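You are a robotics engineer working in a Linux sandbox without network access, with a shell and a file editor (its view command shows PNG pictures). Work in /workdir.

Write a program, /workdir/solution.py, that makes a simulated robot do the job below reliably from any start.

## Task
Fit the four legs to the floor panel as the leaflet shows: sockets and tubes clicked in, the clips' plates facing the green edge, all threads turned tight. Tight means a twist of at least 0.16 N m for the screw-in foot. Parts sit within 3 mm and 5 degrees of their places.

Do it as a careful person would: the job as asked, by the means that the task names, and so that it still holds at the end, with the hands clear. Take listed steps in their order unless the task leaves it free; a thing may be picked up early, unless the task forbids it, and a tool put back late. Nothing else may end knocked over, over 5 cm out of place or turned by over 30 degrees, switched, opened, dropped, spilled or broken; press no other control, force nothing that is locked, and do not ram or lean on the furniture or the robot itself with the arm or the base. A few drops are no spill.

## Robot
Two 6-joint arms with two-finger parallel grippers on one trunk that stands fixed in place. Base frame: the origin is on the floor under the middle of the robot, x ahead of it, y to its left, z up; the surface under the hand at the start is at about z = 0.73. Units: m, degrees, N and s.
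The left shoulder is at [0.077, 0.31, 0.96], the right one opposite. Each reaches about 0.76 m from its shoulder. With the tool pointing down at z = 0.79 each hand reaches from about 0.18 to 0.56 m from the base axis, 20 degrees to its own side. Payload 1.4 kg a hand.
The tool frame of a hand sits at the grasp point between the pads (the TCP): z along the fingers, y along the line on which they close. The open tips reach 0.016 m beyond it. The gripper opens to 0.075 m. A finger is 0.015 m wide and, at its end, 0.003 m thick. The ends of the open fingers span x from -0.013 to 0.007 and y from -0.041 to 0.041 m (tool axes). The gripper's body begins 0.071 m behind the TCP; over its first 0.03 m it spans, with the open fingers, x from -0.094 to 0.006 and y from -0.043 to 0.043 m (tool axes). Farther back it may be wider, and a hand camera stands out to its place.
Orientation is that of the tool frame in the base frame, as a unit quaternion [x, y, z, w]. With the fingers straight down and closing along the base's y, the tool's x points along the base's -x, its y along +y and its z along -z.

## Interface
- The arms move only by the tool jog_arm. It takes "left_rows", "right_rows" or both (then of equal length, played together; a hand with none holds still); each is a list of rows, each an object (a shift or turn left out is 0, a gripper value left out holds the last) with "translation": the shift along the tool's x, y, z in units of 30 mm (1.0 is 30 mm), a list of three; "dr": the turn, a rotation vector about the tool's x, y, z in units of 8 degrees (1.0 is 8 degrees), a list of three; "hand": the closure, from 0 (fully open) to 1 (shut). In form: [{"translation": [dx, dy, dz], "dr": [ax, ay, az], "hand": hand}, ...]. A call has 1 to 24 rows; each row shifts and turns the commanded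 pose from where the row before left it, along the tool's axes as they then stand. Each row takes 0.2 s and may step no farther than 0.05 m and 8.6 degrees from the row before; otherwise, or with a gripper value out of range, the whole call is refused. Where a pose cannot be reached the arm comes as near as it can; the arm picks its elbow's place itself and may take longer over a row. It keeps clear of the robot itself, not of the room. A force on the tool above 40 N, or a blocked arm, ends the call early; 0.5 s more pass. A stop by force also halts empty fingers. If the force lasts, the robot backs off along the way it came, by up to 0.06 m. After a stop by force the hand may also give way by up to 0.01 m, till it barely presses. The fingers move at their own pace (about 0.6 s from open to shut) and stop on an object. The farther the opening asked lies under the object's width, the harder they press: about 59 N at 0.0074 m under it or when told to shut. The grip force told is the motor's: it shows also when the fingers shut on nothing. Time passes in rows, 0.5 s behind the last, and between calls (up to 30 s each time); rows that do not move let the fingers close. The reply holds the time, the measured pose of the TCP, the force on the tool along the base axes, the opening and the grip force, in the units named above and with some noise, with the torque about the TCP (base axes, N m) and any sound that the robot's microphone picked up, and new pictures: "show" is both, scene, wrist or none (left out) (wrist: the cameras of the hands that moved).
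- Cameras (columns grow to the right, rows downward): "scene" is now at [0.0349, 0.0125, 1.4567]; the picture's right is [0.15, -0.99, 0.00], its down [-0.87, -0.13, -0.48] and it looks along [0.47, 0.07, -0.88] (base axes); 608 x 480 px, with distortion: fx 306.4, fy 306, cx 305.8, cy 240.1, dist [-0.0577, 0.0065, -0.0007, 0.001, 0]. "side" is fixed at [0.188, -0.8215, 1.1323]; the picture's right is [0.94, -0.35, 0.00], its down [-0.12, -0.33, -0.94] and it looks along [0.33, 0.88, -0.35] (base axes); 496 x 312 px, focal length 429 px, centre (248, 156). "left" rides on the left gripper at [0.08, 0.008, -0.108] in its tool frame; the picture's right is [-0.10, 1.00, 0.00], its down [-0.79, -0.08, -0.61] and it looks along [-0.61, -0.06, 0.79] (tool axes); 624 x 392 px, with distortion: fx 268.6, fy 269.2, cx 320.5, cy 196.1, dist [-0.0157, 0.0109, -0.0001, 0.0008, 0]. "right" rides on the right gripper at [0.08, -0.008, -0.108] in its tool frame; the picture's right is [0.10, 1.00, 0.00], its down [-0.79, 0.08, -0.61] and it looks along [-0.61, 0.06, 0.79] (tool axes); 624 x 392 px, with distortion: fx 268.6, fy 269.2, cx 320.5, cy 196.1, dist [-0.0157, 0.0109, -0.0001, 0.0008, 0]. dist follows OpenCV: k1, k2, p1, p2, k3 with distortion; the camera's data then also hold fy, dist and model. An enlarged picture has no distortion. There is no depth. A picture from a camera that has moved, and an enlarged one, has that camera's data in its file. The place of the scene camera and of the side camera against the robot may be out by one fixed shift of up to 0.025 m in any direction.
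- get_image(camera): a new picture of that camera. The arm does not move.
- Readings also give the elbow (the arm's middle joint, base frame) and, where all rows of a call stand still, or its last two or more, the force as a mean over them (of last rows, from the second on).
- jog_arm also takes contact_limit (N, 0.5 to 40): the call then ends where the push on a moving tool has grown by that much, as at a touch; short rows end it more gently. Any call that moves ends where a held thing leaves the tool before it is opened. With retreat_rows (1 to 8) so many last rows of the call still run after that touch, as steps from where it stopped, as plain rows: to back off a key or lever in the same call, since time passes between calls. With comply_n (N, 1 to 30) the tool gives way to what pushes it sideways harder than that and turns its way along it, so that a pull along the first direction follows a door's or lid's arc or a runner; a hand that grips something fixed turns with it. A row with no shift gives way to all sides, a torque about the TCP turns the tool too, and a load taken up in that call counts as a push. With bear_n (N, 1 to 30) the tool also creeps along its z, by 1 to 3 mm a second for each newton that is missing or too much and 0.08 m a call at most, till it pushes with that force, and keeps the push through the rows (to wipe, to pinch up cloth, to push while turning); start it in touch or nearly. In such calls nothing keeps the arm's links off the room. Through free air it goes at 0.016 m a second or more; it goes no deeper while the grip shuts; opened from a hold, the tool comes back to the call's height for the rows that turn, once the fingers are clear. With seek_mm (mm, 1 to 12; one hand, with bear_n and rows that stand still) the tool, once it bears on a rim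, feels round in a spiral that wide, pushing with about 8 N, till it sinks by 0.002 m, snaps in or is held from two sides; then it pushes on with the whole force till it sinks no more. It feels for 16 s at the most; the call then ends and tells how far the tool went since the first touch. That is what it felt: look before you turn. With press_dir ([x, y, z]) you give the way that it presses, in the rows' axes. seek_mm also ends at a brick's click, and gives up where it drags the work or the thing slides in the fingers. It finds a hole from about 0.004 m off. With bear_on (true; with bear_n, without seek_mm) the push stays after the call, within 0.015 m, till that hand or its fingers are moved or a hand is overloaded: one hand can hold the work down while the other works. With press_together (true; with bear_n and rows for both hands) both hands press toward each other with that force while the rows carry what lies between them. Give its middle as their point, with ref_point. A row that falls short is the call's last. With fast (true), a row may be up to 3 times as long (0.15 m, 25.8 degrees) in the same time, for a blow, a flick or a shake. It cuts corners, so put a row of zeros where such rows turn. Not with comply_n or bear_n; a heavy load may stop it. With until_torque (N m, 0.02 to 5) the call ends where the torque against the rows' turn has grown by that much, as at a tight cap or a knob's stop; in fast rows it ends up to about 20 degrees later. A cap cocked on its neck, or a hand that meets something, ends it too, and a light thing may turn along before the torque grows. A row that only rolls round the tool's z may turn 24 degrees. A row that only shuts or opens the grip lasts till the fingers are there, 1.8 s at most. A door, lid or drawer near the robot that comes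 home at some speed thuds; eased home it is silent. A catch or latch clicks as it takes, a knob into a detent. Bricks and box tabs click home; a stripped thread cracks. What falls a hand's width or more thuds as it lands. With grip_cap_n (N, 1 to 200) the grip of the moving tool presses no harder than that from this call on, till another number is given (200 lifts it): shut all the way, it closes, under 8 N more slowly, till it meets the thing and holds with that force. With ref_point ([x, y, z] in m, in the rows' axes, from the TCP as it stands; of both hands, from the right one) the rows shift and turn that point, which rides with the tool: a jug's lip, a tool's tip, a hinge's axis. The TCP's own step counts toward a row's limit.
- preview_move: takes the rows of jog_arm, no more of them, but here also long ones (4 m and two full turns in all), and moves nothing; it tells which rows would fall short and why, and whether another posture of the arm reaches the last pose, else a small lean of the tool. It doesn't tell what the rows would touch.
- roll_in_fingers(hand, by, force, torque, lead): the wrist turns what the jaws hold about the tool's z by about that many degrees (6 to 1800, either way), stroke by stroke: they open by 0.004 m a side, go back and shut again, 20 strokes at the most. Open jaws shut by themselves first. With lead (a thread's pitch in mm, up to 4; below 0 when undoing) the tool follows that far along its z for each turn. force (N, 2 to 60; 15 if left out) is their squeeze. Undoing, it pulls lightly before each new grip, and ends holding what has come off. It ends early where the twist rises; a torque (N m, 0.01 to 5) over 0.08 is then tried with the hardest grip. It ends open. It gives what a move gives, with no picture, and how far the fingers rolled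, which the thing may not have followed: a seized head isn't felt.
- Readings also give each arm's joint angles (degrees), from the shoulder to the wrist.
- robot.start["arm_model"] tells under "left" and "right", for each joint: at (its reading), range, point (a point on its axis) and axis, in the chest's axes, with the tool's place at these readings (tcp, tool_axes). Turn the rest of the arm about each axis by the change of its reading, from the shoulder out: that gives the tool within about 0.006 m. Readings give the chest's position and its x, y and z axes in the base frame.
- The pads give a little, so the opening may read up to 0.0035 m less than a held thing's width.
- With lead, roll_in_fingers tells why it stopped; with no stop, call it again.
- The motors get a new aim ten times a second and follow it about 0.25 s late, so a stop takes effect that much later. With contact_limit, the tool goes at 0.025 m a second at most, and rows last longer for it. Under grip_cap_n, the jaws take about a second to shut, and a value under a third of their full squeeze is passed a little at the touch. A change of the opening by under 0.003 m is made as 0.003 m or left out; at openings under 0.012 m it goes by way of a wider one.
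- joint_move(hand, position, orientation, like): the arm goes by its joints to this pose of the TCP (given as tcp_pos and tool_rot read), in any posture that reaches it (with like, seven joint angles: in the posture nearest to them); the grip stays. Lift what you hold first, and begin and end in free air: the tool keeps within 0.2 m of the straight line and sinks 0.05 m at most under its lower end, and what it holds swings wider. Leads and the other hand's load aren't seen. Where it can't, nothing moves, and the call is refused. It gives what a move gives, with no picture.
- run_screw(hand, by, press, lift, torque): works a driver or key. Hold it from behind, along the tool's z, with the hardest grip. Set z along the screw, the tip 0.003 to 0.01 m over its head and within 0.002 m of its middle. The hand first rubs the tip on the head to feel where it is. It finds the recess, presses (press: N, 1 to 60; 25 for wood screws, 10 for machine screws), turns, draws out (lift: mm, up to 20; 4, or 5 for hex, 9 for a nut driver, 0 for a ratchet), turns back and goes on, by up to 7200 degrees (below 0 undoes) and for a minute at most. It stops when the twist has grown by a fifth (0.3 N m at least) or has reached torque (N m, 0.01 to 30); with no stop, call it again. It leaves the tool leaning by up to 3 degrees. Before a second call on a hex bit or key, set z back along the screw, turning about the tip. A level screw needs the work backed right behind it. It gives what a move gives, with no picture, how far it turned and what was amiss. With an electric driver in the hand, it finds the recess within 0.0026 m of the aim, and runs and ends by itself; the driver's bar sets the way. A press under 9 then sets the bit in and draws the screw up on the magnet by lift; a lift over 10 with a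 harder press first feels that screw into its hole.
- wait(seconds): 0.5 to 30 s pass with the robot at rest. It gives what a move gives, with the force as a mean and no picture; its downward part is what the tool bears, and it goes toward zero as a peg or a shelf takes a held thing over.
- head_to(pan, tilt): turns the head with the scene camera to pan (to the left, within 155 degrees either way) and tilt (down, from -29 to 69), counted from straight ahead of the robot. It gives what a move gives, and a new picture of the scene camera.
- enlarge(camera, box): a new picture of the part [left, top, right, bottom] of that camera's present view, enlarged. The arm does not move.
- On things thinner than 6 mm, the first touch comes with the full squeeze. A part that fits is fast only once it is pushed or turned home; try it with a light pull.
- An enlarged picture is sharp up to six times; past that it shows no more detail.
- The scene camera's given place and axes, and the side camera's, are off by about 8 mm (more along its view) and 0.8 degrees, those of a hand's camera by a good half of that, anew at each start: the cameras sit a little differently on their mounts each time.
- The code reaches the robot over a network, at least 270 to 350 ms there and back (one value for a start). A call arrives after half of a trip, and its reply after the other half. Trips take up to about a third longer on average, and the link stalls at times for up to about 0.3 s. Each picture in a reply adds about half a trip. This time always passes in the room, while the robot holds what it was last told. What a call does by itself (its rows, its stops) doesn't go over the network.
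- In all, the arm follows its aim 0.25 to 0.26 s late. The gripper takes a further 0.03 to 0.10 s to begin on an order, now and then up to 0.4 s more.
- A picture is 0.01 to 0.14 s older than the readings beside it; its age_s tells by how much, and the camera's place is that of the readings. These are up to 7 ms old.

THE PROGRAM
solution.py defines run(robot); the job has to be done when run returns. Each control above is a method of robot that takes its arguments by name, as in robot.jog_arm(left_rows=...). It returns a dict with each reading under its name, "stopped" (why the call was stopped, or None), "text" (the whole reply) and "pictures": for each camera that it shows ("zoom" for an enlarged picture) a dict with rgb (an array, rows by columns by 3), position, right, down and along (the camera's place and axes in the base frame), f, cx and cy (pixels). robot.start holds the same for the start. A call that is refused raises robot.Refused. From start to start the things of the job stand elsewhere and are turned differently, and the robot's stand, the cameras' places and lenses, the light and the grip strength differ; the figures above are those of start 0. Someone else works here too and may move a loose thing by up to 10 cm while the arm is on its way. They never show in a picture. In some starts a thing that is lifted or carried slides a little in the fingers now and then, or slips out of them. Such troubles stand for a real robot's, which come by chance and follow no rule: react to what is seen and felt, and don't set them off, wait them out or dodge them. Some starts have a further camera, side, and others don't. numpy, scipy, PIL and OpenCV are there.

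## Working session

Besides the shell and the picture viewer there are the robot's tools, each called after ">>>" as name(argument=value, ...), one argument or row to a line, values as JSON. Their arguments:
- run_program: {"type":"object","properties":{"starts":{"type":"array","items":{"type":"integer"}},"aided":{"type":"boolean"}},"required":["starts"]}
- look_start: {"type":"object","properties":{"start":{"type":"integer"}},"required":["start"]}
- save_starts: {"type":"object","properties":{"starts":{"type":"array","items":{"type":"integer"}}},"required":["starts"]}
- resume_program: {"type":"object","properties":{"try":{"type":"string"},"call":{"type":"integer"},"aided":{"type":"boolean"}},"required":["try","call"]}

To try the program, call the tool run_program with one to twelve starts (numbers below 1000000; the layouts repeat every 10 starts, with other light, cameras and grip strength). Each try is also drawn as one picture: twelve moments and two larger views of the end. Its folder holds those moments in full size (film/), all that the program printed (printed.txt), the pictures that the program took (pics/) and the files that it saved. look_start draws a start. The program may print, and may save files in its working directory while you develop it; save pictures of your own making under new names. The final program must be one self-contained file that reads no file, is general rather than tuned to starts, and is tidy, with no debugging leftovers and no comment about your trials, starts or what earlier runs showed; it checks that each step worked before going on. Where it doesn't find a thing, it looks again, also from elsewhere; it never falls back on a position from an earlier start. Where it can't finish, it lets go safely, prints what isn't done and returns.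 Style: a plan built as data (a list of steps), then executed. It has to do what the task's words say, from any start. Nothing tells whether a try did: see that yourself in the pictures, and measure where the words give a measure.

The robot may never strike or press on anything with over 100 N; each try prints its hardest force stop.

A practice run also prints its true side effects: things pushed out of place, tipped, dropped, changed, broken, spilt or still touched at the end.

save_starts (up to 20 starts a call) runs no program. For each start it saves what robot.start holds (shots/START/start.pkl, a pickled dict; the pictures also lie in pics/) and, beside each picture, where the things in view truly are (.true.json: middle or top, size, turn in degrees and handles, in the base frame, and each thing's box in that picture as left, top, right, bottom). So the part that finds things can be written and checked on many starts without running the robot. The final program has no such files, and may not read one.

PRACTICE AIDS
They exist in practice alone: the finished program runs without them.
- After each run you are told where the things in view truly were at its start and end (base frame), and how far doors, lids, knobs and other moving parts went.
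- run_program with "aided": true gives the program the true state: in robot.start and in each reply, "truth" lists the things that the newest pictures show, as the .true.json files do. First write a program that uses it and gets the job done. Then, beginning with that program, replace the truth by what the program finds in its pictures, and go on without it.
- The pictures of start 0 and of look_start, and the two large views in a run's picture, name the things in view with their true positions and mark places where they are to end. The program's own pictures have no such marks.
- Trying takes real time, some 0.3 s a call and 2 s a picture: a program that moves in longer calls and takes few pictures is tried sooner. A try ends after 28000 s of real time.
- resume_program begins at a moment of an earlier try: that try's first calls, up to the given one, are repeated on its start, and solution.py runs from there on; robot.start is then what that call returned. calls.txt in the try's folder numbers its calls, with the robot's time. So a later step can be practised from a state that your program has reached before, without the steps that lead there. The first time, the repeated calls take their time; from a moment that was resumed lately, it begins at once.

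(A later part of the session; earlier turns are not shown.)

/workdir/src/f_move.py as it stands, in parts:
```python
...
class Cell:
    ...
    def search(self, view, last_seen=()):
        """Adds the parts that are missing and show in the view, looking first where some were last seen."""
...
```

```bash
cd /workdir; cat src/f_move.py
```

```text
# --------------------------------------------------------------------------------------
# Getting about and looking
# --------------------------------------------------------------------------------------

def park_joints(side):
    azimuth = -MIRROR[side] * 80 * DEG
    place = ARM_BASE[side] + heading(azimuth) * 0.28 + EZ * 0.04
    return solve_joints(side, pose(tool_axes(azimuth, 10 * DEG), place))[0]


HEAD_LOOKS = ((0, 58), (14, 52), (-14, 64))         # pan, tilt


def gap_between(centres, radii, others, other_radii):
    gaps = norm(centres[..., :, None, :] - others[..., None, :, :], axis=-1) - radii[:, None] - other_radii
    return gaps.min((-1, -2))


class Cell:
    """The robot at its bench: both arms, the head's camera and what is known of the parts."""

    def __init__(self, robot):
        self.robot = robot
        self.arms = {side: Arm(robot, side, np.eye(4)) for side in SIDES}
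        self.bench = None
        self.head_frame = None                      # the base frame in the board's frame, as the head's camera has it
        self.random = np.random.default_rng(0)
        self.setbacks = (Trouble, robot.Refused, np.linalg.LinAlgError, cv2.error)

    def other(self, arm):
        return self.arms[SIDES[arm.side == SIDES[0]]]

    # ---- ways through free air

    def _way(self, arm, stops, width):
        """Samples a path through joint angles; returns them, the gap at each and the motion between them."""
        path = [stops[0][None]]
        for a, b in zip(stops, stops[1:]):
            path.append(np.linspace(a, b, int(abs(b - a).max() / (5 * DEG)) + 3)[1:])
        path = np.concatenate(path)
        centres, radii = arm.balls(path, width)
        gaps = self.bench.gap(centres, radii)
        others, other_radii = self.other(arm).balls(self.other(arm).q)
        if norm(centres[:, -10:, None] - others[-10:], axis=-1).min() < 0.45:
            gaps = np.minimum(gaps, gap_between(centres, radii, others, other_radii))
        return path, gaps, norm(np.diff(centres, axis=0), axis=-1).max(1)

    def _climb(self, arm, q, width):
        """A way out of a narrow place: small steps of the joints, each to where there is most room and height."""
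        way = [q]
        while len(way) < 16 and self.bench.gap(*arm.balls(way[-1], width)) < 0.045:
            steps = self.random.uniform(-1, 1, (150, 6)) * np.array([1.2, 2, 2, 3, 3, 3]) * DEG
            tries = np.clip(way[-1] + steps, JOINT_LOW + DEG, JOINT_HIGH - DEG)
            centres, radii = arm.balls(tries, width)
            way.append(tries[(self.bench.gap(centres, radii) + 0.3 * centres[..., 2].min(1)).argmax()])
        return way[1:]

    def _detours(self, arm, q, width):
        """Lists of ways to joint angles q, as their corners; the plainest come first."""
        def raised(joints):
            T = arm.model.tool(joints)
            inward = unit((apply(arm.model.base, ARM_BASE[arm.side]) - T[:3, 3]) * [1, 1, 0])
            moves = [EZ * 0.05, EZ * 0.11, EZ * 0.05 + inward * 0.04, EZ * 0.12 + inward * 0.07, -T[:3, 2] * 0.07]
            options, room = arm.model.joints(pose(p=np.array(moves)) @ T)
            return [[]] + [[option] for option in options[room > 3 * DEG]]

        yield [[]]
        ups, downs = raised(arm.goal), raised(q)
        high = np.array([(arm.goal[0] + q[0]) / 2, 5 * DEG, 85 * DEG, 55 * DEG, 0, (arm.goal[5] + q[5]) / 2])
        yield [a + b for a, b in zip(ups[1:], downs[1:])]
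        yield [a + b for a in ups for b in downs]
        yield [a + [high] + b for a in ups for b in downs]
        up, down = self._climb(arm, arm.goal, width), self._climb(arm, q, width)[::-1]
        yield [up + down, up + [high] + down]

    def route(self, arm, q, width):
        """The quickest clear path to joint angles q, in rows that are the shorter the closer things are."""
        best = (np.inf, None, None, 0)
        for vias in self._detours(arm, q, width):
            for via in vias:
                path, gaps, moves = self._way(arm, [arm.goal, *via, q], width)
                travelled = np.concatenate([[0], np.cumsum(moves)])
                needed = np.minimum(gaps[0] + 0.25 * travelled, gaps[-1] + 0.25 * (travelled[-1] - travelled))
                lack = max(0, (np.minimum(needed, 0.02) - 3 * MM - gaps).max())
                times = np.concatenate([[0], np.cumsum(moves / np.clip(np.minimum(gaps[1:], gaps[:-1]), 0.012, 0.055))])
                cost = times[-1] + 3000 * lack
                if cost < best[0] and (lack == 0 or gaps[1:-1].min() > min(gaps[0], gaps[-1], 6 * MM) - MM):
                    best = (cost, path, times, lack)
            if best[1] is not None and best[3] == 0:
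                break
        _, path, times, _ = best
        if path is None:
            raise Trouble(f"no clear way for the {arm.side} arm")
        ticks = np.linspace(0, times[-1], int(times[-1]) + 2)
        ticks = np.concatenate([ticks[1:-1], [ticks[-1] - 0.3 * ticks[1]], ticks[-1:]])
        return np.stack([np.interp(ticks, times, column) for column in path.T], 1)

    def travel(self, arm, q, opening=None, **options):
        narrowing = 0.0 if opening is None else arm.width - opening
        if narrowing > 2 * MM and self.bench.gap(*arm.balls(arm.q, opening)) < 6 * MM:
            self.park(arm)                          # first away from what the fingers might shut on
        if narrowing > 0.01:
            arm.grasp(opening)
        if abs(q - arm.goal).max() > 20 * DEG:
            arm.model.local = np.eye(4)
        path = self.route(arm, q, None if opening is None else max(arm.width, opening))
        arm.opening = arm.opening if opening is None else opening
        arm.follow(path, **options)

    def travel_to(self, arm, T, **options):
        self.park(self.other(arm))
        q, room = arm.model.joints(T)
        if room < 0:
            raise Trouble(f"the {arm.side} arm cannot reach that far")
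        self.travel(arm, q, **options)

    def park(self, arm):
        q = park_joints(arm.side)
        if abs(arm.goal - q).max() > DEG:
            self.travel(arm, q, rest=0)
        if arm.adrift:
            arm.jump(q)

    # ---- the hands' cameras

    def hide_hand(self, view, arm):
        """Hides the hand that carries the view's camera."""
        tool = view.camera @ inverse(arm.model.lens())
        view.hide([apply(tool, piece) for piece in hand_pieces(arm.width)], int(view.focal[0] / 130) + 1)
        return view

    def hide_parts(self, view, keep=(), within=np.inf):
        """Hides the parts that are within so far of the camera, but for those to keep."""
        for part in self.bench.parts:
            ahead = (part.middle - view.eye) @ view.camera[:3, 2]
            if part not in keep and ahead > 0.05 and norm(part.middle - view.eye) < within:
                view.hide(part.pieces, int(view.focal[0] * (3 if part.state == "held" else 1.5) * MM / ahead) + 1)
        return view

    def wrist_view(self, arm):
        if arm.picture is None:
            arm.send([arm.aim] * 2, show=True)
        if arm.held and arm.held.state == "held":
            arm.held.pose = arm.tool @ arm.grip
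        return self.hide_hand(View(arm.picture, arm.model.camera(arm.q)), arm)

    def close_view(self, arm, part):
        """An enlarged picture of a part from the hand's camera."""
        view = self.wrist_view(arm)
        pixels = view.project(apply(part.pose, part.shape.points))
        low, high = pixels.min(0), pixels.max(0)
        half = view.size * np.clip(((high - low) / view.size).max() * 1.5, 1 / 6, 1) / 2
        middle = np.clip((low + high) / 2, half, view.size - half)
        box = np.round(np.concatenate([middle - half, middle + half])).astype(int).tolist()
        return self.hide_hand(View(self.robot.enlarge(camera=arm.side, box=box)["pictures"]["zoom"], view.camera), arm)

    def fix_mount(self, arm):
        """Finds the camera's true place on the hand from the outline of the open fingers."""
        view = View(arm.picture, arm.model.mount)
        fits = [fit(Fingers(arm.width), view, pose(p=view.camera[:3, 2] * depth), spread(0.005, 0.45),
                    (16, 10, 6, 3, 2), pivot=view.eye, in_pixels=True, expected=np.eye(4))
                for depth in (0, -0.008, 0.008)]
        best = max(fits, key=lambda found: found.edges.support)
        if best.edges.support > 0.72:
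            arm.model.learn_mount(inverse(best.pose) @ arm.model.mount, spread(0.4 * MM, 3.0))
        return best.edges.support > 0.72

    def fix(self, arm, leg=None):
        """Corrects where the hand is from the woodwork in its picture, and from what stands on the given leg.

        Returns whether that worked.
        """
        bench, view = self.bench, self.wrist_view(arm)
        pivot = apply(arm.tool, EZ * 0.04)
        doubt = arm.model.doubt(arm.q, pivot)
        size = np.sqrt(np.trace(doubt[:3, :3])) + 0.15 * np.sqrt(np.trace(doubt[3:, 3:]))
        standing = [bench.on_leg(kind, leg) for kind in SNAP_IN if leg is not None and bench.fitted(kind, leg)]
        landmarks = []
        if standing:
            own_view = self.hide_parts(view.copy(), standing, norm(standing[0].middle - view.eye) + 0.01)
            landmarks = [(own_view, LEG if len(standing) > 1 else SHAPES["socket"], shift(*LEG_PLACES[leg], PANEL_TOP))]
        self.hide_parts(view)
        near, wide = (8, 5, 3, 2), (16, 12, 8, 5, 3, 2)
        for far_off, play, reaches in ((size > 0.012, 0.5 * MM, wide if size > 0.005 else near),
                                       (False, 4 * MM, wide), (True, 4 * MM, wide)):
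            moved = view.copy()
            if far_off:
                doubt = doubt + spread(0.007, 1)
                search_camera(moved, bench.panel, pivot, np.sqrt(doubt[0, 0]), np.sqrt(doubt[3, 3]) / DEG)
            panel, covariance, fixed, top = locate_camera(moved, bench.panel, pivot, 4 * doubt + spread(0.002, 0.5),
                                                          play, reaches, landmarks)
            hits = np.concatenate([fixed.hit, top.hit])
            enough = hits.sum() > 30 or (hits.sum() > 11 and hits.mean() > 0.8 and reaches is near)
            if enough and all(len(edges.hit) < 25 or edges.support > 0.45 for edges in (fixed, top)):
                arm.model.learn(arm.q, moved.camera, pivot, covariance)
                bench.move_panel(panel)
                return True
        return False

    def sight(self, arm, part):
        """Finds a part's exact pose with the hand's camera. Returns whether it is about where it was thought to be."""
        loose, view = part.leg is None, self.close_view(arm, part)
        carriers = [self.bench.on_leg(kind, part.leg) for kind in SNAP_IN if not loose]
        self.hide_parts(view, [part, *carriers], norm(part.middle - view.eye))
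        if not loose and len(Edges(view, part.shape, part.pose, MM).hit) < 35:      # hidden by what is above it
            return True
        if loose:
            doubt = spread([0.003, 0.003, 0.002], [3, 3, 10])
            steps = [(x, y, 0, 0, 0, turn * DEG)
                     for x, y, turn in corners((-0.007, 0, 0.007), (-0.007, 0, 0.007), (-12, 0, 12))]
        else:
            doubt = spread([0.0015, 0.0015, 0.003], [2, 2, 6])
            turns = corners((-6, 0, 6), (-6, 0, 6), [0]) if part.shape.round else corners([0], [0], range(-24, 25, 12))
            steps = [(0, 0, z, *turn * DEG) for z in (-0.006, 0, 0.006, 0.012) for turn in turns]
        found = fit_widely(part.shape, view, part.pose, doubt, apply(part.pose, part.shape.middle * loose), steps,
                           0.8 if not loose and part.kind in SNAP_IN else 0.7)
        if part.kind == "tube" and loose:
            found = right_way_round(view, found, doubt)
        if found.edges.support < 0.45:
            return False
        slide = rested(part.shape, found.pose, view.eye, self.bench.panel) @ inverse(found.pose)
        if loose and 1.5 * MM < norm(slide[:3, 3]) < 7 * MM:    # it lies on the woodwork, so the hand is that far off
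            found.pose, arm.model.local = slide @ found.pose, slide @ arm.model.local
        change, part.pose = mismatch(part.pose, found.pose, part.middle), found.pose
        return norm(change[:3]) < 0.009 and norm(change[3:]) < 12 * DEG

    def look_in_hand(self, arm):
        """Finds how the held part lies in the fingers. Returns how far its leading end has shifted."""
        part, before = arm.held, arm.grip
        view = self.close_view(arm, part)
        self.hide_parts(view, [part], norm(part.middle - view.eye))
        view.camera, doubt = arm.model.lens(), spread([0.003, 0.001, 0.003], [1.5, 5, 3])
        slides = [(x, 0, z, 0, turn * DEG, 0)
                  for x, z, turn in corners((-0.006, 0, 0.006), (-0.006, 0, 0.006), range(-24, 25, 12))]
        if part.kind == "tube" and angle(apply(inverse(before), view.eye) - part.shape.middle, -EZ) < 22 * DEG:
            found = fit(part.shape, view, before, doubt / 4, CLOSE_REACHES, PAD)    # its closed end shows no tilt
        else:
            found = fit_widely(part.shape, view, before, doubt, PAD, slides, 0.8)
        if part.kind == "tube":
            found = right_way_round(view, found, doubt)
        if found.edges.support < 0.4:
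            raise Trouble(f"the {part.kind} is not to be made out in the fingers")
        arm.grip = found.pose
        tip = EZ * SEATS[part.kind].tip
        return norm(apply(arm.grip, tip) - apply(before, tip))

    def look_down(self, arm, x, y, lean=0, turn=0, tilt=0, reach=None):
        """Holds the open hand over the bench, toward the place x, y, and takes a picture. Returns whether it can."""
        shoulder = apply(arm.model.base, ARM_BASE[arm.side])
        toward, m = np.array([x, y]) - shoulder[:2], -MIRROR[arm.side]
        azimuth = np.arctan2(toward[1], toward[0])
        axes = tool_axes(azimuth, lean * DEG) @ rot(EX * m * tilt * DEG) @ rot(EZ * m * turn * DEG)
        place = shoulder + heading(azimuth) * (reach or np.clip(norm(toward), 0.3, 0.45)) - EZ * 0.025
        if arm.model.joints(pose(axes, place))[1] < 2 * DEG:
            return False
        self.travel_to(arm, pose(axes, place), opening=OPEN, show=True, rest=3)
        return True

    def calibrate(self, arm):
        """Shows the board to the hand's camera from several postures."""
        mounted = False
        for y, reach, lean, turn, tilt in ((0.2, 0.37, 0, 0, 0), (0.05, 0.42, 5, -60, 20), (0.25, 0.40, 5, 60, -15),
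                                           (0.05, 0.48, 25, 0, 0), (0.3, 0.36, -10, -20, 10), (0.15, 0.4, 0, 30, 0)):
            needed = not mounted or len(arm.model.fixes) < 4
            if needed and self.look_down(arm, 0, -MIRROR[arm.side] * y, lean, turn, tilt, reach):
                mounted = mounted or self.fix_mount(arm)
                self.fix(arm)
        if len(arm.model.fixes) < 2:
            raise Trouble(f"the {arm.side} hand's camera cannot make out the board")
        self.bench.base = nudged(arm.model.base, arm.model.x[:6])

    # ---- the head's camera

    def find_board(self):
        for side, arm in self.arms.items():
            arm.jump(park_joints(side))
        for pan, tilt in HEAD_LOOKS:
            picture = self.robot.head_to(pan=pan, tilt=tilt)["pictures"]["scene"]
            view = View(picture, stated_camera(picture))
            board = search_board(view)
            if board is None:
                continue
            view.camera = inverse(board) @ view.camera
            if locate_camera(view, np.eye(4), EZ * 0.75, spread(0.02, 2), 0.002, (5, 3, 2))[2].support > 0.35:
                self.head_frame = view.camera @ inverse(stated_camera(picture))
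                board = inverse(self.head_frame)
                yaw = np.arctan2(board[1, 0], board[0, 0])
                base = inverse(pose(rot(EZ * yaw), apply(board, EZ * 0.75) * [1, 1, 0]))
                self.bench = Bench(base)
                for arm in self.arms.values():
                    arm.model.base = base
                return
        raise Trouble("the kit's board is not to be seen")

    def head_view(self, pan, tilt):
        """A sharp view of the whole bench, put together from enlarged pictures; it also tells where the panel lies."""
        bench, picture = self.bench, self.robot.head_to(pan=pan, tilt=tilt)["pictures"]["scene"]
        overview = View(picture, self.head_frame @ stated_camera(picture))
        locate_camera(overview, bench.panel, EZ * 0.75, spread(0.008, 1), 0.002, (6, 4, 3, 2))
        zone = overview.project(corners((TABLE[0], 0.235), TABLE[2:4], (TABLE_TOP, 0.775)))
        low, high = np.maximum(zone.min(0), 0), np.minimum(zone.max(0), overview.size)
        size = overview.size / 4.8
        xs, ys = (np.linspace(a, b - n, int(np.ceil((b - a - 8) / (n - 8)))) for a, b, n in zip(low, high, size))
        boxes = [np.round([x, y, x + size[0], y + size[1]]).astype(int).tolist() for x, y in itertools.product(xs, ys)]
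        view = stitched(overview, [self.robot.enlarge(camera="scene", box=box)["pictures"]["zoom"] for box in boxes])
        for start in (bench.panel, search_panel(view)):
            moved = self.hide_parts(view.copy())
            panel, _, fixed, top = locate_camera(moved, start, EZ * 0.75, spread(0.004, 0.4), 0.006, (18, 10, 6, 3, 2))
            if min(fixed.support, top.support) > 0.45:
                bench.move_panel(panel)
                return view.copy(camera=moved.camera)
        raise Trouble("the panel is not to be made out")

    # ---- taking stock

    def check_legs(self, view):
        """Sees what is on each leg, save for sockets and tubes that have clicked in."""
        bench, finder = self.bench, Finder(view.copy(), self.bench.panel)
        for kind, leg in reversed(ORDER):
            part, carrier = bench.on_leg(kind, leg), SEATS[kind].carrier
            if (carrier is None or bench.fitted(carrier, leg)) and not (kind in SNAP_IN and bench.fitted(kind, leg)):
                guess = finder.seated(kind, bench.seat(kind, leg))
                if guess.score > (0.45 if part else 0.6):
                    if part is None:
                        part = Part(kind, guess.pose, "placed", leg)
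                        bench.parts.append(part)
                    part.pose = guess.pose
                    part.state = part.state if bench.looks_home(part, 3 * DEG) else "placed"
                elif part and part.state != "fitted":
                    bench.parts.remove(part)
            if bench.on_leg(kind, leg):
                finder.claim(SHAPES[kind], bench.on_leg(kind, leg).pose)

    def search(self, view, last_seen=()):
        """Adds the parts that are missing and show in the view, looking first where some were last seen."""
        finder = Finder(view, self.bench.panel)
        for part in self.bench.parts:
            if (part.middle - view.eye) @ view.camera[:3, 2] > 0.05:
                finder.claim(part.shape, part.pose)
        hints = [Guess(part.kind, part.pose, False) for part in last_seen]
        for guess in sorted(finder.search(hints), key=by_score, reverse=True):
            if self.bench.missing(guess.kind) > 0:
                self.bench.parts.append(Part(guess.kind, guess.pose))

    def survey(self):
        """Takes stock of the bench anew with the head's camera, turning the head for what is missing."""
        bench, seen = self.bench, False
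        last_seen = [part for part in bench.parts if part.state == "loose"]
        for arm in self.arms.values():
            self.park(arm)
        for pan, tilt in HEAD_LOOKS:
            if not seen or any(bench.missing(kind) > 0 for kind in SEATS):
                try:
                    view = self.head_view(pan, tilt)
                except Trouble:
                    continue
                if not seen:
                    bench.parts = [part for part in bench.parts if part.state != "loose"]
                    self.check_legs(view)
                self.search(view, () if seen else last_seen)
                seen = True
        if not seen:
            raise Trouble("the panel is not to be made out")
        for part in sorted(last_seen, key=lambda part: not part.shifted):   # out of the head's sight, till a hand looks
            if bench.missing(part.kind) > 0 and all(norm(part.middle - other.middle) > 0.028 for other in bench.parts):
                bench.parts.append(part)

    def sweep(self, kind):
        """Looks for a missing part from close by, with the hands' cameras."""
        for arm, y, (x, lean) in itertools.product(self.arms.values(), (0.08, 0.28, 0.48), ((-0.2, -15), (0.05, 5))):
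            if not self.bench.loose(kind) and self.look_down(arm, x, -MIRROR[arm.side] * y, lean):
                self.fix(arm)
                self.search(self.wrist_view(arm))
```

```bash
cd /workdir; cat lg.sh; ls runs | tail -22; grep -n "lean 70\|lean 60\|lean -6\|lean -7" runs/03[45]_start*/printed.txt | head -30
```

```text
#!/bin/bash
# lg.sh run [from to] : with a range, everything; else only the notable lines
f=/workdir/runs/$1/log.txt
if [ -n "$2" ]; then awk -v a=$2 -v b=$3 '$1>=a && $1<=b' $f | sed -E 's/ sd \([^)]*\)//; s/  +/ /g' | cut -c1-190
else python3 - $f <<'P'
import sys,re
for l in open(sys.argv[1]):
    keep=re.search('STEP|TROUBLE|FAILED|REPLAN|HEARD|take|False|CRASH|twists|strokes|END|missing {.+}|pressed|^[A-Z ] *[A-Za-z]',l) and 'missing {}' not in l
    m=re.search(r'ERR\(([^)]*)\)',l)
    if m and max(abs(float(x)) for x in m.group(1).split())>4: keep=True
    m=re.search(r'settle ([0-9.]+)',l)
    if m and float(m.group(1))>3: keep=True
    m=re.search(r'bear 4 off \(\S+ \S+ (\S+)\)',l)
    if m and float(m.group(1))>3.5: keep=True
    m=re.search(r'hand \w+ x(\d+) sup ([0-9.]+)',l)
    if m and (int(m.group(1))>1 or float(m.group(2))<.7): keep=True
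    if keep:
        l=re.sub(r' sd \([^)]*\)','',l.rstrip()); l=re.sub(r'STEP (\d+) .* cpu',r'STEP \1 cpu',l); print(re.sub('  +',' ',l)[:230])
P
fi
033_start4454
033_start4565
033_start4676
033_start4787
033_start4898
033_start4909
034_start80
034_start81
034_start82
034_start84
034_start85
034_start87
034_start88
034_start89
035_start90
035_start91
035_start93
035_start94
035_start95
035_start96
035_start97
035_start99
```

```bash
cd /workdir; cat dry2.py | head -60; cat cover2.py | head -50
```

```text
import sys; args=sys.argv[1:]; sys.argv=['dry.py','0','0']+[a for a in args if a=='-v']
exec(open('dry.py').read().split("if __name__")[0])
import collections
MOST_TRIES=4
for spec in args:
    if spec=='-v': continue
    x,y,*seeds=map(float,spec.split(',')); 
    for seed in map(int,seeds):
        PANELS={k:(x,y) for k in range(10)}
        t=time.time(); c,left=go(seed)
        print(x,y,seed,'FAIL step %d'%left[0] if left else 'ok','takes',c.takes,'%.0fs'%(time.time()-t),dict(collections.Counter(c.troubles)) or '',flush=True)
from pinch import *
import time
print(len(RING_HOLDS))
c=fake(0); foot=c.bench.on_leg('foot',2); foot.pose=shift(0,0,-.009)@foot.pose
d={}
for g in RING_HOLDS:
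    b=hand_balls(g.width); P=apply(inverse(foot.pose)@c.bench.seat('clip',2)@g.tool,b[:,:3]); d.setdefault(round(g.lean/DEG),[]).append(round(1e3*(SHAPES['foot'].distance(P)-b[:,3]).min(),1))
print('shut fingers to foot',{k:(len(v),min(v)) for k,v in d.items()})
for s in map(int,sys.argv[1]):
    c=fake(s); bench=c.bench; line=''; t0=time.time(); N=0
    for l in range(4): f=bench.on_leg('foot',l); f.pose=shift(0,0,-.009)@f.pose
    for leg in (2,3):
        clip=bench.on_leg('clip',leg)
        for ask in (-175,-150,-130,-110,-95,-80,-65,-50,-35,-25,-15,-8,-4,4,8,15,25,35,50,65,80,95,110,130,150,175):
            clip.pose=bench.seat('clip',leg)@pose(rot(EZ*ask*DEG)); w=''
            for i in range(6):
                if abs(bench.askew(clip))<2.5*DEG: break
                try:
                    arm,g=plan_hold(c,clip,0); N+=1
                    q,room=arm.model.joints(clip.pose@g.tool@shift(0,0,-STAND_OFF)); c.route(arm,q,g.width+.01)
                except Trouble as e: w+='X' if 'room' in str(e) else 'W'; break
                clip.pose=clip_arc(bench,arm,clip,g)[0][-1]; w+='r' if g.width>.02 else 'p'
            line+=w+' '
        clip.pose=bench.seat('clip',leg); line+='| '
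    print(s,line,'%.1fs each'%((time.time()-t0)/N),flush=True)
```

```bash
cd /workdir; grep -h "take" runs/02[4-7]_start*/log.txt runs/03[45]_start*/log.txt | grep -v "^$" | head -8; echo; grep -n "lean 70" runs/035_start91/log.txt | head; ./lg.sh 035_start91 | sed -n 1,70p
```

```text
  24   69   take socket (-50.7 202.4 758.0) t11 left h20 lean 30
  48  111   take socket (78.4 226.2 756.8) t0 left h20 lean 15
  72  152   take socket (-31.3 438.7 756.7) t0 left h20 lean 5
 104  210   take socket (-162.3 359.9 758.2) t27 left h20 lean -10
 129  255   take tube (-1.1 -333.5 786.6) t0 right h48 lean 30
 160  311   take tube (-164.9 -116.0 755.1) t90 left h77 lean -40
 216  415   take tube (85.3 100.1 808.5) t0 left h77 lean 20
 239  462   take tube (-164.5 -364.3 755.0) t90 right h48 lean 55

80: 136  273   take tube (-86.0 -394.2 755.1) t90 right h77 lean 70
109: 197  389   take tube (9.3 -216.5 755.3) t90 right h62 lean 70
207: 372  690   take tube (-73.2 -392.2 755.1) t90 right h48 lean 70
 0 0 STEP 0 cpu 1 rss 114
 23 65 STEP 1 cpu 15 rss 270
 23 65 take socket (-113.4 197.7 758.1) t26 right h20 lean 20
 56 129 pressed socket to 23 clicked True firmest 56
 59 135 STEP 2 cpu 16 rss 270
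 59 135 take socket (35.3 413.4 756.6) t0 left h20 lean 25
 85 181 pressed socket to 15 clicked True firmest 53
 88 187 STEP 3 cpu 16 rss 270
 88 187 take socket (-130.6 434.1 756.6) t0 left h20 lean 30
 97 207 hand socket x50 sup 0.94/128 o0.88 c0.96 moved (4.1 -0.2 5.7|-0.3 0.3 0.1) w 0.0388 ERR(0.5 -0.0 0.4) tilt 0.7/0
 109 226 pressed socket to 12 clicked True firmest 41
 112 231 STEP 4 cpu 18 rss 270
 112 231 take socket (-176.8 352.8 756.6) t1 left h20 lean 0
 133 267 pressed socket to 12 clicked True firmest 70
 136 273 STEP 5 cpu 18 rss 270
 136 273 STEP 6 cpu 19 rss 270
 136 273 take tube (-86.0 -394.2 755.1) t90 right h77 lean 70
 148 300 TROUBLE Trouble('the right arm stopped: stopped in row 5 (right hand): the held thing left the tool; the commanded pose is now the measured one') send < follow < glide < rise < take < carry_out < bring < click_in < f < ex
 162 314 STEP 6 cpu 24 rss 301
 162 314 take tube (106.2 -441.8 755.2) t90 right h48 lean -60
 173 349 hand tube x2 sup 0.93/100 o0.97 c0.84 moved (0.2 0.3 -0.4|0.1 -0.3 0.1) w 0.0304 ERR(-2.2 -1.4 -0.5) tilt 1.5/2
 180 358 hand tube x2 sup 0.94/100 o0.97 c0.87 moved (0.2 -0.1 0.0|0.0 0.1 0.1) w 0.0304 ERR(0.7 -0.8 2.4) tilt 1.4/1
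 194 384 pressed tube to 21 clicked True firmest 21
 197 389 STEP 7 cpu 26 rss 301
 197 389 take tube (9.3 -216.5 755.3) t90 right h62 lean 70
 210 423 hand tube x2 sup 0.91/78 o0.89 c0.88 moved (-0.8 0.4 0.8|0.4 0.1 -1.2) w 0.0311 ERR(1.7 -3.2 1.6) tilt 1.2/1
 217 432 hand tube x2 sup 0.85/80 o0.82 c0.85 moved (-0.4 0.1 0.5|-0.1 -0.0 0.2) w 0.0311 ERR(-3.2 -2.1 1.8) tilt 0.9/3
 217 432 fix r FAILED x3 0.34/39 0.37/25 surprise (-9.3 4.6 -0.9|1.0 -0.8 0.7) panel (-9.1 -0.8) 1.7
 219 437 bear 4 off (3.1 5.1 19.8) turn 1.5 F [-7.5, -6.6, 10.1]
 222 442 hand tube x2 sup 0.85/79 o0.81 c0.88 moved (0.7 -0.2 -0.9|0.1 1.1 -0.3) w 0.0311 ERR(-4.0 -1.5 1.9) tilt 1.9/1
 228 450 hand tube x2 sup 0.91/80 o0.90 c0.88 moved (-0.5 0.1 0.6|-0.1 -0.5 0.4) w 0.0311 ERR(-4.5 0.4 -1.5) tilt 1.3/4
 228 450 fix r FAILED x3 0.33/37 0.50/22 surprise (-11.0 3.0 1.4|0.6 -1.5 1.7) panel (-8.4 -1.2) 3.1
 234 461 bear 4 off (0.8 0.9 18.0) turn 2.5 F [-6.8, -5.9, 10.0]
 237 465 hand tube x2 sup 0.91/78 o0.91 c0.84 moved (0.5 -0.1 -0.7|-0.0 0.4 0.1) w 0.0308 ERR(-5.7 0.4 -2.4) tilt 0.7/3
 237 465 fix r FAILED x3 0.21/22 0.38/19 surprise (-8.3 3.5 2.1|0.5 -2.2 -0.1) panel (-6.6 -1.1) 2.7
 244 475 hand tube x2 sup 0.89/78 o0.86 c0.88 moved (0.0 -0.0 0.0|0.0 0.1 -0.1) w 0.0308 ERR(-4.8 -0.5 -2.1) tilt 1.2/4
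 244 475 fix r FAILED x3 0.08/22 0.48/19 surprise (-11.9 2.8 1.4|0.7 -2.1 -0.1) panel (-11.7 -1.1) 1.7
 251 487 bear 4 off (0.9 1.2 16.9) turn 1.2 F [-6.9, -5.8, 12.0]
 254 492 hand tube x2 sup 0.82/78 o0.79 c0.84 moved (0.0 0.0 -0.1|0.0 0.2 -0.0) w 0.0308 ERR(-5.3 0.4 -0.8) tilt 1.4/2
 254 492 fix r FAILED x3 0.42/36 0.57/21 surprise (-16.5 4.2 0.4|0.6 -1.9 1.2) panel (-13.0 -1.3) 3.6
 261 501 hand tube x2 sup 0.84/78 o0.81 c0.84 moved (-0.0 -0.1 0.1|-0.1 -0.1 0.2) w 0.0308 ERR(-5.0 -0.6 -2.0) tilt 1.6/5
 261 501 fix r FAILED x3 0.00/21 0.50/20 surprise (-11.0 1.7 1.6|1.1 -2.3 0.7) panel (-10.6 -1.0) 1.7
 267 512 bear 4 off (0.3 0.6 17.3) turn 1.5 F [-3.9, -2.6, 11.0]
 270 516 hand tube x2 sup 0.86/79 o0.83 c0.88 moved (0.0 0.1 -0.1|0.0 0.1 -0.1) w 0.0308 ERR(-2.6 -2.7 0.1) tilt 1.5/2
 270 516 fix r FAILED x3 0.38/38 0.46/22 surprise (-18.7 5.7 0.0|0.8 -1.6 2.3) panel (-12.6 -1.5) 3.4
 277 526 hand tube x2 sup 0.90/78 o0.89 c0.84 moved (-0.6 -0.0 0.7|-0.1 -0.4 0.3) w 0.0308 ERR(-2.8 -1.1 0.5) tilt 1.3/4
 277 526 fix r FAILED x3 0.24/32 0.54/24 surprise (-15.4 4.5 0.1|0.9 -1.7 2.5) panel (-10.8 -1.4) 3.4
 283 536 bear 4 off (0.9 1.7 17.8) turn 2.4 F [-4.0, -3.3, 10.3]
 286 541 hand tube x2 sup 0.86/79 o0.84 c0.84 moved (0.6 -0.1 -0.8|0.1 0.5 -0.2) w 0.0308 ERR(-3.1 -2.4 0.2) tilt 1.3/2
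 286 541 fix r FAILED x3 0.45/38 0.48/21 surprise (-18.1 7.2 0.4|0.4 -1.7 1.0) panel (-11.8 -1.5) 3.7
 292 549 hand tube x2 sup 0.90/78 o0.89 c0.84 moved (-0.1 0.0 0.2|-0.0 0.0 0.1) w 0.0308 ERR(-3.7 -1.9 -0.7) tilt 0.5/3
 292 549 fix r FAILED x3 0.41/35 0.28/23 surprise (-14.6 4.0 1.2|0.9 -1.5 1.8) panel (-12.5 -1.3) 2.4
 294 554 bear 4 off (0.3 1.9 17.7) turn 2.6 F [-5.9, -1.6, 9.9]
 297 558 hand tube x2 sup 0.93/78 o0.93 c0.84 moved (-0.1 0.0 -0.0|-0.1 0.1 0.3) w 0.0308 ERR(-3.7 -1.7 -1.5) tilt 0.8/4
 297 558 fix r FAILED x3 0.00/2 0.33/1 surprise (10.4 -4.4 -2.1|1.0 -1.2 0.2) panel (-7.6 -0.5) 2.6
 302 567 settle 3.3 in 4 q3 57
 304 568 hand tube x2 sup 0.84/79 o0.81 c0.85 moved (-0.1 -0.1 0.0|0.1 0.2 -0.2) w 0.0308 ERR(-4.3 -2.2 -1.6) tilt 1.1/4
 304 568 fix r FAILED x3 0.17/27 0.52/21 surprise (-14.4 5.5 1.5|0.5 -1.6 0.3) panel (-12.5 -1.3) 2.8
 309 577 bear 4 off (0.5 0.9 17.0) turn 1.2 F [-4.5, -2.4, 10.4]
 312 582 hand tube x2 sup 0.94/79 o0.93 c0.88 moved (0.0 0.0 -0.0|-0.1 -0.0 0.5) w 0.0308 ERR(-4.0 0.4 -0.3) tilt 0.6/2
 312 582 fix r FAILED x3 0.20/23 0.43/19 surprise (-12.2 2.6 -0.1|0.6 -2.1 0.2) panel (-10.5 -1.1) 2.2
 318 590 hand tube x2 sup 0.89/79 o0.88 c0.85 moved (0.1 -0.0 -0.1|0.2 0.3 -0.5) w 0.0308 ERR(-5.4 -0.1 -1.6) tilt 0.7/4
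 318 590 fix r FAILED x3 0.14/26 0.45/20 surprise (-16.3 3.5 1.8|0.7 -1.6 0.5) panel (-13.8 -1.2) 2.5
 322 598 bear 4 off (1.5 1.4 17.1) turn 1.2 F [-3.6, -1.7, 11.6]
 323 600 TROUBLE Trouble('the hand has no room for that grasp') best < hover < insert < carry_out < bring < click_in < f < execute
 327 605 hand tube x2 sup 0.93/78 o0.91 c0.88 moved (-0.2 0.1 0.0|-0.1 -0.3 0.3) w 0.0308 ERR(-2.8 0.7 0.2) tilt 0.5/2
 329 611 hand tube x2 sup 0.85/79 o0.81 c0.88 moved (0.2 -0.2 -0.3|-0.1 -0.5 0.2) w 0.0308 ERR(-1.4 2.5 3.1) tilt 1.9/2
 349 638 STEP 7 cpu 38 rss 311
 349 638 take tube (-90.2 290.5 800.3) t0 left h77 lean 30
 358 666 hand tube x2 sup 0.95/112 o0.94 c0.91 moved (-0.1 -0.3 -0.4|-0.4 -0.1 0.2) w 0.0311 ERR(1.2 -0.2 1.0) tilt 0.4/0
```

```bash
cd /workdir; cat > leanstat.py <<'E'
import re,glob,collections
S=collections.defaultdict(list)
for f in sorted(glob.glob('runs/02[4-7]_start*/log.txt')+glob.glob('runs/03[145]_start*/log.txt')):
    cur=None
    for l in open(f):
        m=re.search(r'take (\w+) \(.*?\) t(\d+) (\w+) h(-?\d+) lean (-?\d+)',l)
        if m or 'STEP' in l:
            if cur and cur['bears']: S[(cur['kind'],cur['lean'])].append((cur['bears'],cur['fails'],f[5:-8]))
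            cur=dict(kind=m.group(1),lean=int(m.group(5)),bears=0,fails=0) if m else None
        elif cur:
            cur['bears']+='bear 4' in l; cur['fails']+='FAILED' in l
for k in sorted(S):
    v=S[k]; print(k,len(v),'tries %.2f'%(sum(a for a,_,_ in v)/len(v)),'fixfails %.2f'%(sum(b for _,b,_ in v)/len(v)),[(a,b,c) for a,b,c in v if a>2][:5])
E
python leanstat.py
```

```text
('clip', -22) 4 tries 1.00 fixfails 0.00 []
('clip', 32) 87 tries 1.00 fixfails 0.00 []
('clip', 46) 4 tries 1.00 fixfails 0.00 []
('foot', -60) 8 tries 1.00 fixfails 0.00 []
('foot', -35) 1 tries 1.00 fixfails 0.00 []
('foot', -15) 1 tries 1.00 fixfails 0.00 []
('foot', -5) 5 tries 1.00 fixfails 0.00 []
('foot', 0) 20 tries 1.00 fixfails 0.00 []
('foot', 5) 5 tries 1.00 fixfails 0.00 []
('foot', 10) 1 tries 1.00 fixfails 0.00 []
('foot', 15) 7 tries 1.00 fixfails 0.00 []
('foot', 20) 24 tries 1.04 fixfails 0.00 []
('foot', 25) 19 tries 1.00 fixfails 0.00 []
('foot', 30) 6 tries 1.00 fixfails 0.00 []
('foot', 35) 23 tries 1.04 fixfails 0.00 []
('foot', 40) 16 tries 1.00 fixfails 0.00 []
('foot', 45) 27 tries 1.33 fixfails 0.00 [(4, 0, '026_start60')]
('foot', 50) 11 tries 1.18 fixfails 0.00 []
('foot', 55) 9 tries 1.22 fixfails 0.00 [(3, 0, '027_start74')]
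('foot', 70) 4 tries 2.00 fixfails 0.00 [(5, 0, '025_start56')]
('socket', -15) 5 tries 1.00 fixfails 0.00 []
('socket', -10) 4 tries 1.00 fixfails 0.00 []
('socket', -5) 7 tries 1.00 fixfails 0.00 []
('socket', 0) 16 tries 1.00 fixfails 0.00 []
('socket', 5) 21 tries 1.05 fixfails 0.00 []
('socket', 10) 14 tries 1.07 fixfails 0.00 []
('socket', 15) 24 tries 1.04 fixfails 0.00 []
('socket', 20) 21 tries 1.00 fixfails 0.00 []
('socket', 25) 8 tries 1.12 fixfails 0.00 []
('socket', 30) 48 tries 1.12 fixfails 0.00 [(4, 0, '035_start97')]
('socket', 35) 24 tries 2.04 fixfails 0.00 [(4, 0, '026_start66'), (10, 0, '026_start67'), (4, 0, '034_start87'), (5, 0, '035_start97')]
('tube', -60) 30 tries 1.03 fixfails 0.00 []
('tube', -50) 1 tries 6.00 fixfails 0.00 [(6, 0, '024_start46')]
('tube', -40) 2 tries 1.50 fixfails 0.00 []
('tube', -35) 2 tries 1.00 fixfails 0.50 []
('tube', 0) 1 tries 1.00 fixfails 0.00 []
('tube', 5) 6 tries 1.00 fixfails 0.00 []
('tube', 10) 3 tries 1.00 fixfails 0.00 []
('tube', 15) 3 tries 1.00 fixfails 0.00 []
('tube', 20) 11 tries 1.09 fixfails 0.00 []
('tube', 25) 7 tries 1.00 fixfails 0.00 []
('tube', 30) 9 tries 1.00 fixfails 0.00 []
('tube', 35) 2 tries 1.50 fixfails 0.00 []
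('tube', 40) 1 tries 1.00 fixfails 0.00 []
('tube', 45) 20 tries 1.05 fixfails 0.00 []
('tube', 50) 13 tries 1.00 fixfails 0.00 []
('tube', 55) 20 tries 1.05 fixfails 0.00 []
('tube', 60) 15 tries 1.00 fixfails 0.13 []
('tube', 70) 50 tries 1.24 fixfails 1.00 [(3, 6, '025_start51'), (4, 6, '034_start81'), (8, 14, '035_start91')]
```

```bash
cd /workdir; for r in 035_start97 034_start87 026_start67 026_start66; do echo == $r; awk '/take socket/ {p=($0 ~ /lean 3[05]/)} /STEP/ {p=0} p' runs/$r/log.txt | grep -E "take|bear 4|hand socket|fix|pressed|settle" | sed -E 's/ sd \([^)]*\)//; s/  +/ /g' | cut -c1-170 | awk '/take/ {if (n>2) print buf; buf=$0; n=0; next} {if ($0 ~ /bear 4/) {n++; buf=buf "\n" last "\n" $0}; if ($0 ~ /hand socket/) last=$0} END {if (n>2) print buf}' | head -24; done
```

```text
== 035_start97
 56 126 take socket (-26.1 431.1 756.6) t0 left h20 lean 30
 73 158 hand socket x1 sup 0.93/119 o0.89 c0.94 moved (0.0 -0.0 0.3|0.0 0.5 -0.0) w 0.0393 ERR(0.7 1.2 1.2) tilt 0.6/1
 80 170 bear 4 off (0.3 1.6 8.8) turn 0.3 F [1.6, -1.7, 12.1] 
 90 183 hand socket x1 sup 0.97/119 o0.94 c0.96 moved (0.1 -0.0 -0.3|-0.0 -0.4 0.0) w 0.0393 ERR(-2.0 -0.3 -0.4) tilt 1.2/2
 92 187 bear 4 off (2.5 -3.1 10.2) turn 0.8 F [-8.7, 6.2, 8.0] 
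 100 198 hand socket x1 sup 0.95/119 o0.91 c0.96 moved (-0.0 -0.0 0.3|-0.0 0.4 0.0) w 0.0393 ERR(-0.2 1.5 0.3) tilt 0.5/1
 103 204 bear 4 off (-0.1 1.0 8.7) turn 0.1 F [1.0, -1.4, 12.8] 
 111 214 hand socket x1 sup 0.96/119 o0.92 c0.96 moved (-0.0 -0.0 0.3|-0.0 0.4 -0.0) w 0.0393 ERR(-0.3 0.7 0.1) tilt 0.4/1
 116 223 bear 4 off (-1.0 1.0 -1.3) turn 0.6 F [1.2, -0.5, 7.0] snap
 121 231 take socket (74.6 257.7 756.6) t0 left h20 lean 35
 140 267 hand socket x1 sup 0.96/123 o0.92 c0.97 moved (0.0 -0.0 0.1|-0.0 0.2 0.0) w 0.0393 ERR(-0.3 1.8 3.0) tilt 0.3/1
 143 273 bear 4 off (-0.5 -2.9 8.8) turn 0.5 F [2.0, -1.3, 13.2] 
 153 287 hand socket x1 sup 0.96/124 o0.93 c0.96 moved (-0.1 -0.0 0.1|0.0 0.1 -0.0) w 0.0393 ERR(0.3 2.5 0.7) tilt 0.6/1
 155 291 bear 4 off (-0.6 -2.7 8.8) turn 0.6 F [1.1, 0.3, 12.4] 
 164 303 hand socket x1 sup 0.96/124 o0.93 c0.96 moved (0.0 -0.0 -0.1|0.1 0.0 -0.1) w 0.0393 ERR(-1.0 1.6 0.8) tilt 0.6/1
 166 308 bear 4 off (-2.1 -1.4 8.9) turn 0.4 F [-0.2, 2.0, 12.2] 
 176 321 hand socket x1 sup 0.97/124 o0.95 c0.96 moved (0.1 -0.0 -0.1|-0.0 -0.0 0.0) w 0.0393 ERR(0.0 2.0 1.1) tilt 0.8/1
 178 325 bear 4 off (3.3 -4.5 9.1) turn 1.3 F [1.4, -0.7, 11.2] 
 188 339 hand socket x1 sup 0.95/124 o0.92 c0.96 moved (-0.2 0.0 0.3|0.0 0.2 -0.0) w 0.0393 ERR(-1.8 0.7 1.6) tilt 0.5/1
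 192 346 bear 4 off (-0.1 2.1 -1.7) turn 0.5 F [-5.7, 4.1, 8.5] snap
== 034_start87
 82 183 take socket (74.6 257.8 756.6) t0 left h20 lean 35
 100 213 hand socket x1 sup 0.96/131 o0.92 c0.97 moved (-0.1 -0.1 0.3|-0.2 0.4 0.1) w 0.0395 ERR(-2.2 1.2 2.8) tilt 0.8/1
 107 226 bear 4 off (2.2 0.9 9.5) turn 0.7 F [-5.5, 7.4, 11.2] 
 117 240 hand socket x1 sup 0.97/129 o0.94 c0.97 moved (-0.1 -0.0 0.0|-0.0 0.3 0.0) w 0.0395 ERR(-0.5 1.9 2.3) tilt 1.3/1
 123 251 bear 4 off (1.2 -2.2 9.7) turn 1.2 F [1.9, -2.2, 12.5] 
 133 266 hand socket x1 sup 0.95/129 o0.91 c0.97 moved (0.0 0.0 -0.1|0.0 -0.1 -0.0) w 0.0395 ERR(-0.7 1.9 0.9) tilt 0.4/1
 140 278 bear 4 off (1.1 -1.5 8.7) turn 0.9 F [3.6, -1.4, 11.8] 
 147 288 hand socket x1 sup 0.97/128 o0.94 c0.97 moved (0.1 -0.0 -0.0|-0.0 0.2 0.0) w 0.0395 ERR(0.3 2.4 0.8) tilt 0.8/1
 149 292 bear 4 off (-0.1 2.9 -1.7) turn 0.4 F [0.9, 1.4, 8.1] snap
== 026_start67
 85 177 take socket (74.4 257.7 756.7) t0 left h20 lean 35
 103 205 hand socket x1 sup 0.98/130 o0.97 c0.97 moved (-0.1 -0.1 0.0|-0.0 0.1 0.0) w 0.0394 ERR(-0.3 2.0 2.4) tilt 0.1/1
 107 212 bear 4 off (-0.4 -3.7 9.0) turn 0.5 F [2.7, -0.9, 11.8] 
 115 222 hand socket x1 sup 0.98/130 o0.95 c0.97 moved (-0.3 -0.0 0.4|0.0 0.4 -0.0) w 0.0394 ERR(-1.5 1.6 2.7) tilt 0.3/1
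 118 228 bear 4 off (0.8 1.0 8.3) turn 0.8 F [-5.2, 6.5, 9.4] 
 128 241 hand socket x1 sup 0.97/130 o0.94 c0.97 moved (-0.3 0.0 0.3|0.1 -0.1 -0.0) w 0.0394 ERR(-1.2 2.1 -0.7) tilt 1.0/2
 135 252 bear 4 off (-0.8 -0.8 9.5) turn 0.6 F [1.7, 1.0, 11.9] 
 145 266 hand socket x1 sup 0.98/129 o0.97 c0.97 moved (0.2 -0.0 0.0|-0.1 0.5 0.1) w 0.0394 ERR(1.4 2.8 0.5) tilt 0.8/2
 152 277 bear 4 off (-0.6 -0.9 8.8) turn 0.2 F [1.3, -0.5, 10.9] 
 160 288 hand socket x1 sup 0.98/130 o0.95 c0.97 moved (-0.5 0.0 0.7|0.0 0.3 -0.0) w 0.0394 ERR(-0.9 0.6 3.0) tilt 0.5/1
 164 295 bear 4 off (-1.5 -2.7 8.5) turn 0.3 F [2.5, -0.7, 11.5] 
 174 308 hand socket x1 sup 0.98/131 o0.95 c0.97 moved (-0.6 0.1 0.6|0.1 -0.1 -0.1) w 0.0394 ERR(0.6 2.1 2.5) tilt 0.9/2
 179 317 bear 4 off (-0.4 -1.1 8.5) turn 0.2 F [1.3, 0.1, 11.7] 
 189 330 hand socket x1 sup 0.97/129 o0.94 c0.97 moved (-0.2 0.1 0.3|0.1 0.2 -0.1) w 0.0392 ERR(-2.6 0.8 0.3) tilt 0.8/2
 193 337 bear 4 off (1.6 -3.0 9.7) turn 0.9 F [2.5, -2.2, 11.7] 
 203 351 hand socket x1 sup 0.98/131 o0.96 c0.97 moved (0.1 -0.0 -0.2|-0.0 0.0 0.0) w 0.0392 ERR(-0.1 3.6 0.5) tilt 0.4/1
 205 355 bear 4 off (2.3 -4.9 9.2) turn 1.2 F [2.6, -2.2, 12.3] 
 215 368 hand socket x1 sup 0.98/131 o0.96 c0.97 moved (-0.1 -0.0 0.1|-0.1 -0.1 0.0) w 0.0392 ERR(-2.1 2.0 0.6) tilt 0.5/1
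 222 380 bear 4 off (3.1 -6.6 9.8) turn 1.1 F [4.1, -3.6, 7.5] 
 232 393 hand socket x1 sup 0.98/130 o0.97 c0.97 moved (-0.5 0.1 0.5|0.2 -0.2 -0.1) w 0.0392 ERR(-0.2 2.9 0.1) tilt 1.1/2
 239 404 bear 4 off (-0.5 -0.3 -1.0) turn 0.5 F [-0.4, 0.6, 8.0] snap
== 026_start66
 112 228 take socket (157.2 366.9 756.7) t0 left h20 lean 35
 127 257 hand socket x1 sup 0.97/126 o0.97 c0.94 moved (0.1 -0.0 -0.1|-0.0 0.0 0.0) w 0.04 ERR(-1.2 1.5 1.8) tilt 1.2/1
 129 262 bear 4 off (2.6 -1.4 9.9) turn 1.0 F [-3.9, 3.3, 18.6] 
 136 270 hand socket x1 sup 0.97/125 o0.97 c0.94 moved (-0.0 -0.0 0.0|-0.0 0.0 0.0) w 0.0398 ERR(-2.9 0.1 1.0) tilt 1.6/2
 139 276 bear 4 off (1.1 -1.1 10.3) turn 0.6 F [-5.9, 3.0, 18.8] 
 146 285 hand socket x1 sup 0.98/126 o0.97 c0.96 moved (0.0 0.0 0.0|-0.0 0.0 0.0) w 0.0398 ERR(-2.2 1.2 1.0) tilt 1.0/1
 151 294 bear 4 off (6.0 -2.6 10.6) turn 1.7 F [-3.0, 1.6, 17.9] 
 158 303 hand socket x1 sup 0.98/125 o0.97 c0.96 moved (0.0 -0.0 0.0|-0.0 -0.0 0.0) w 0.0398 ERR(-2.5 0.3 1.4) tilt 1.0/1
 160 307 bear 4 off (-0.1 1.4 1.7) turn 0.3 F [-0.1, 0.3, 9.2] 
```

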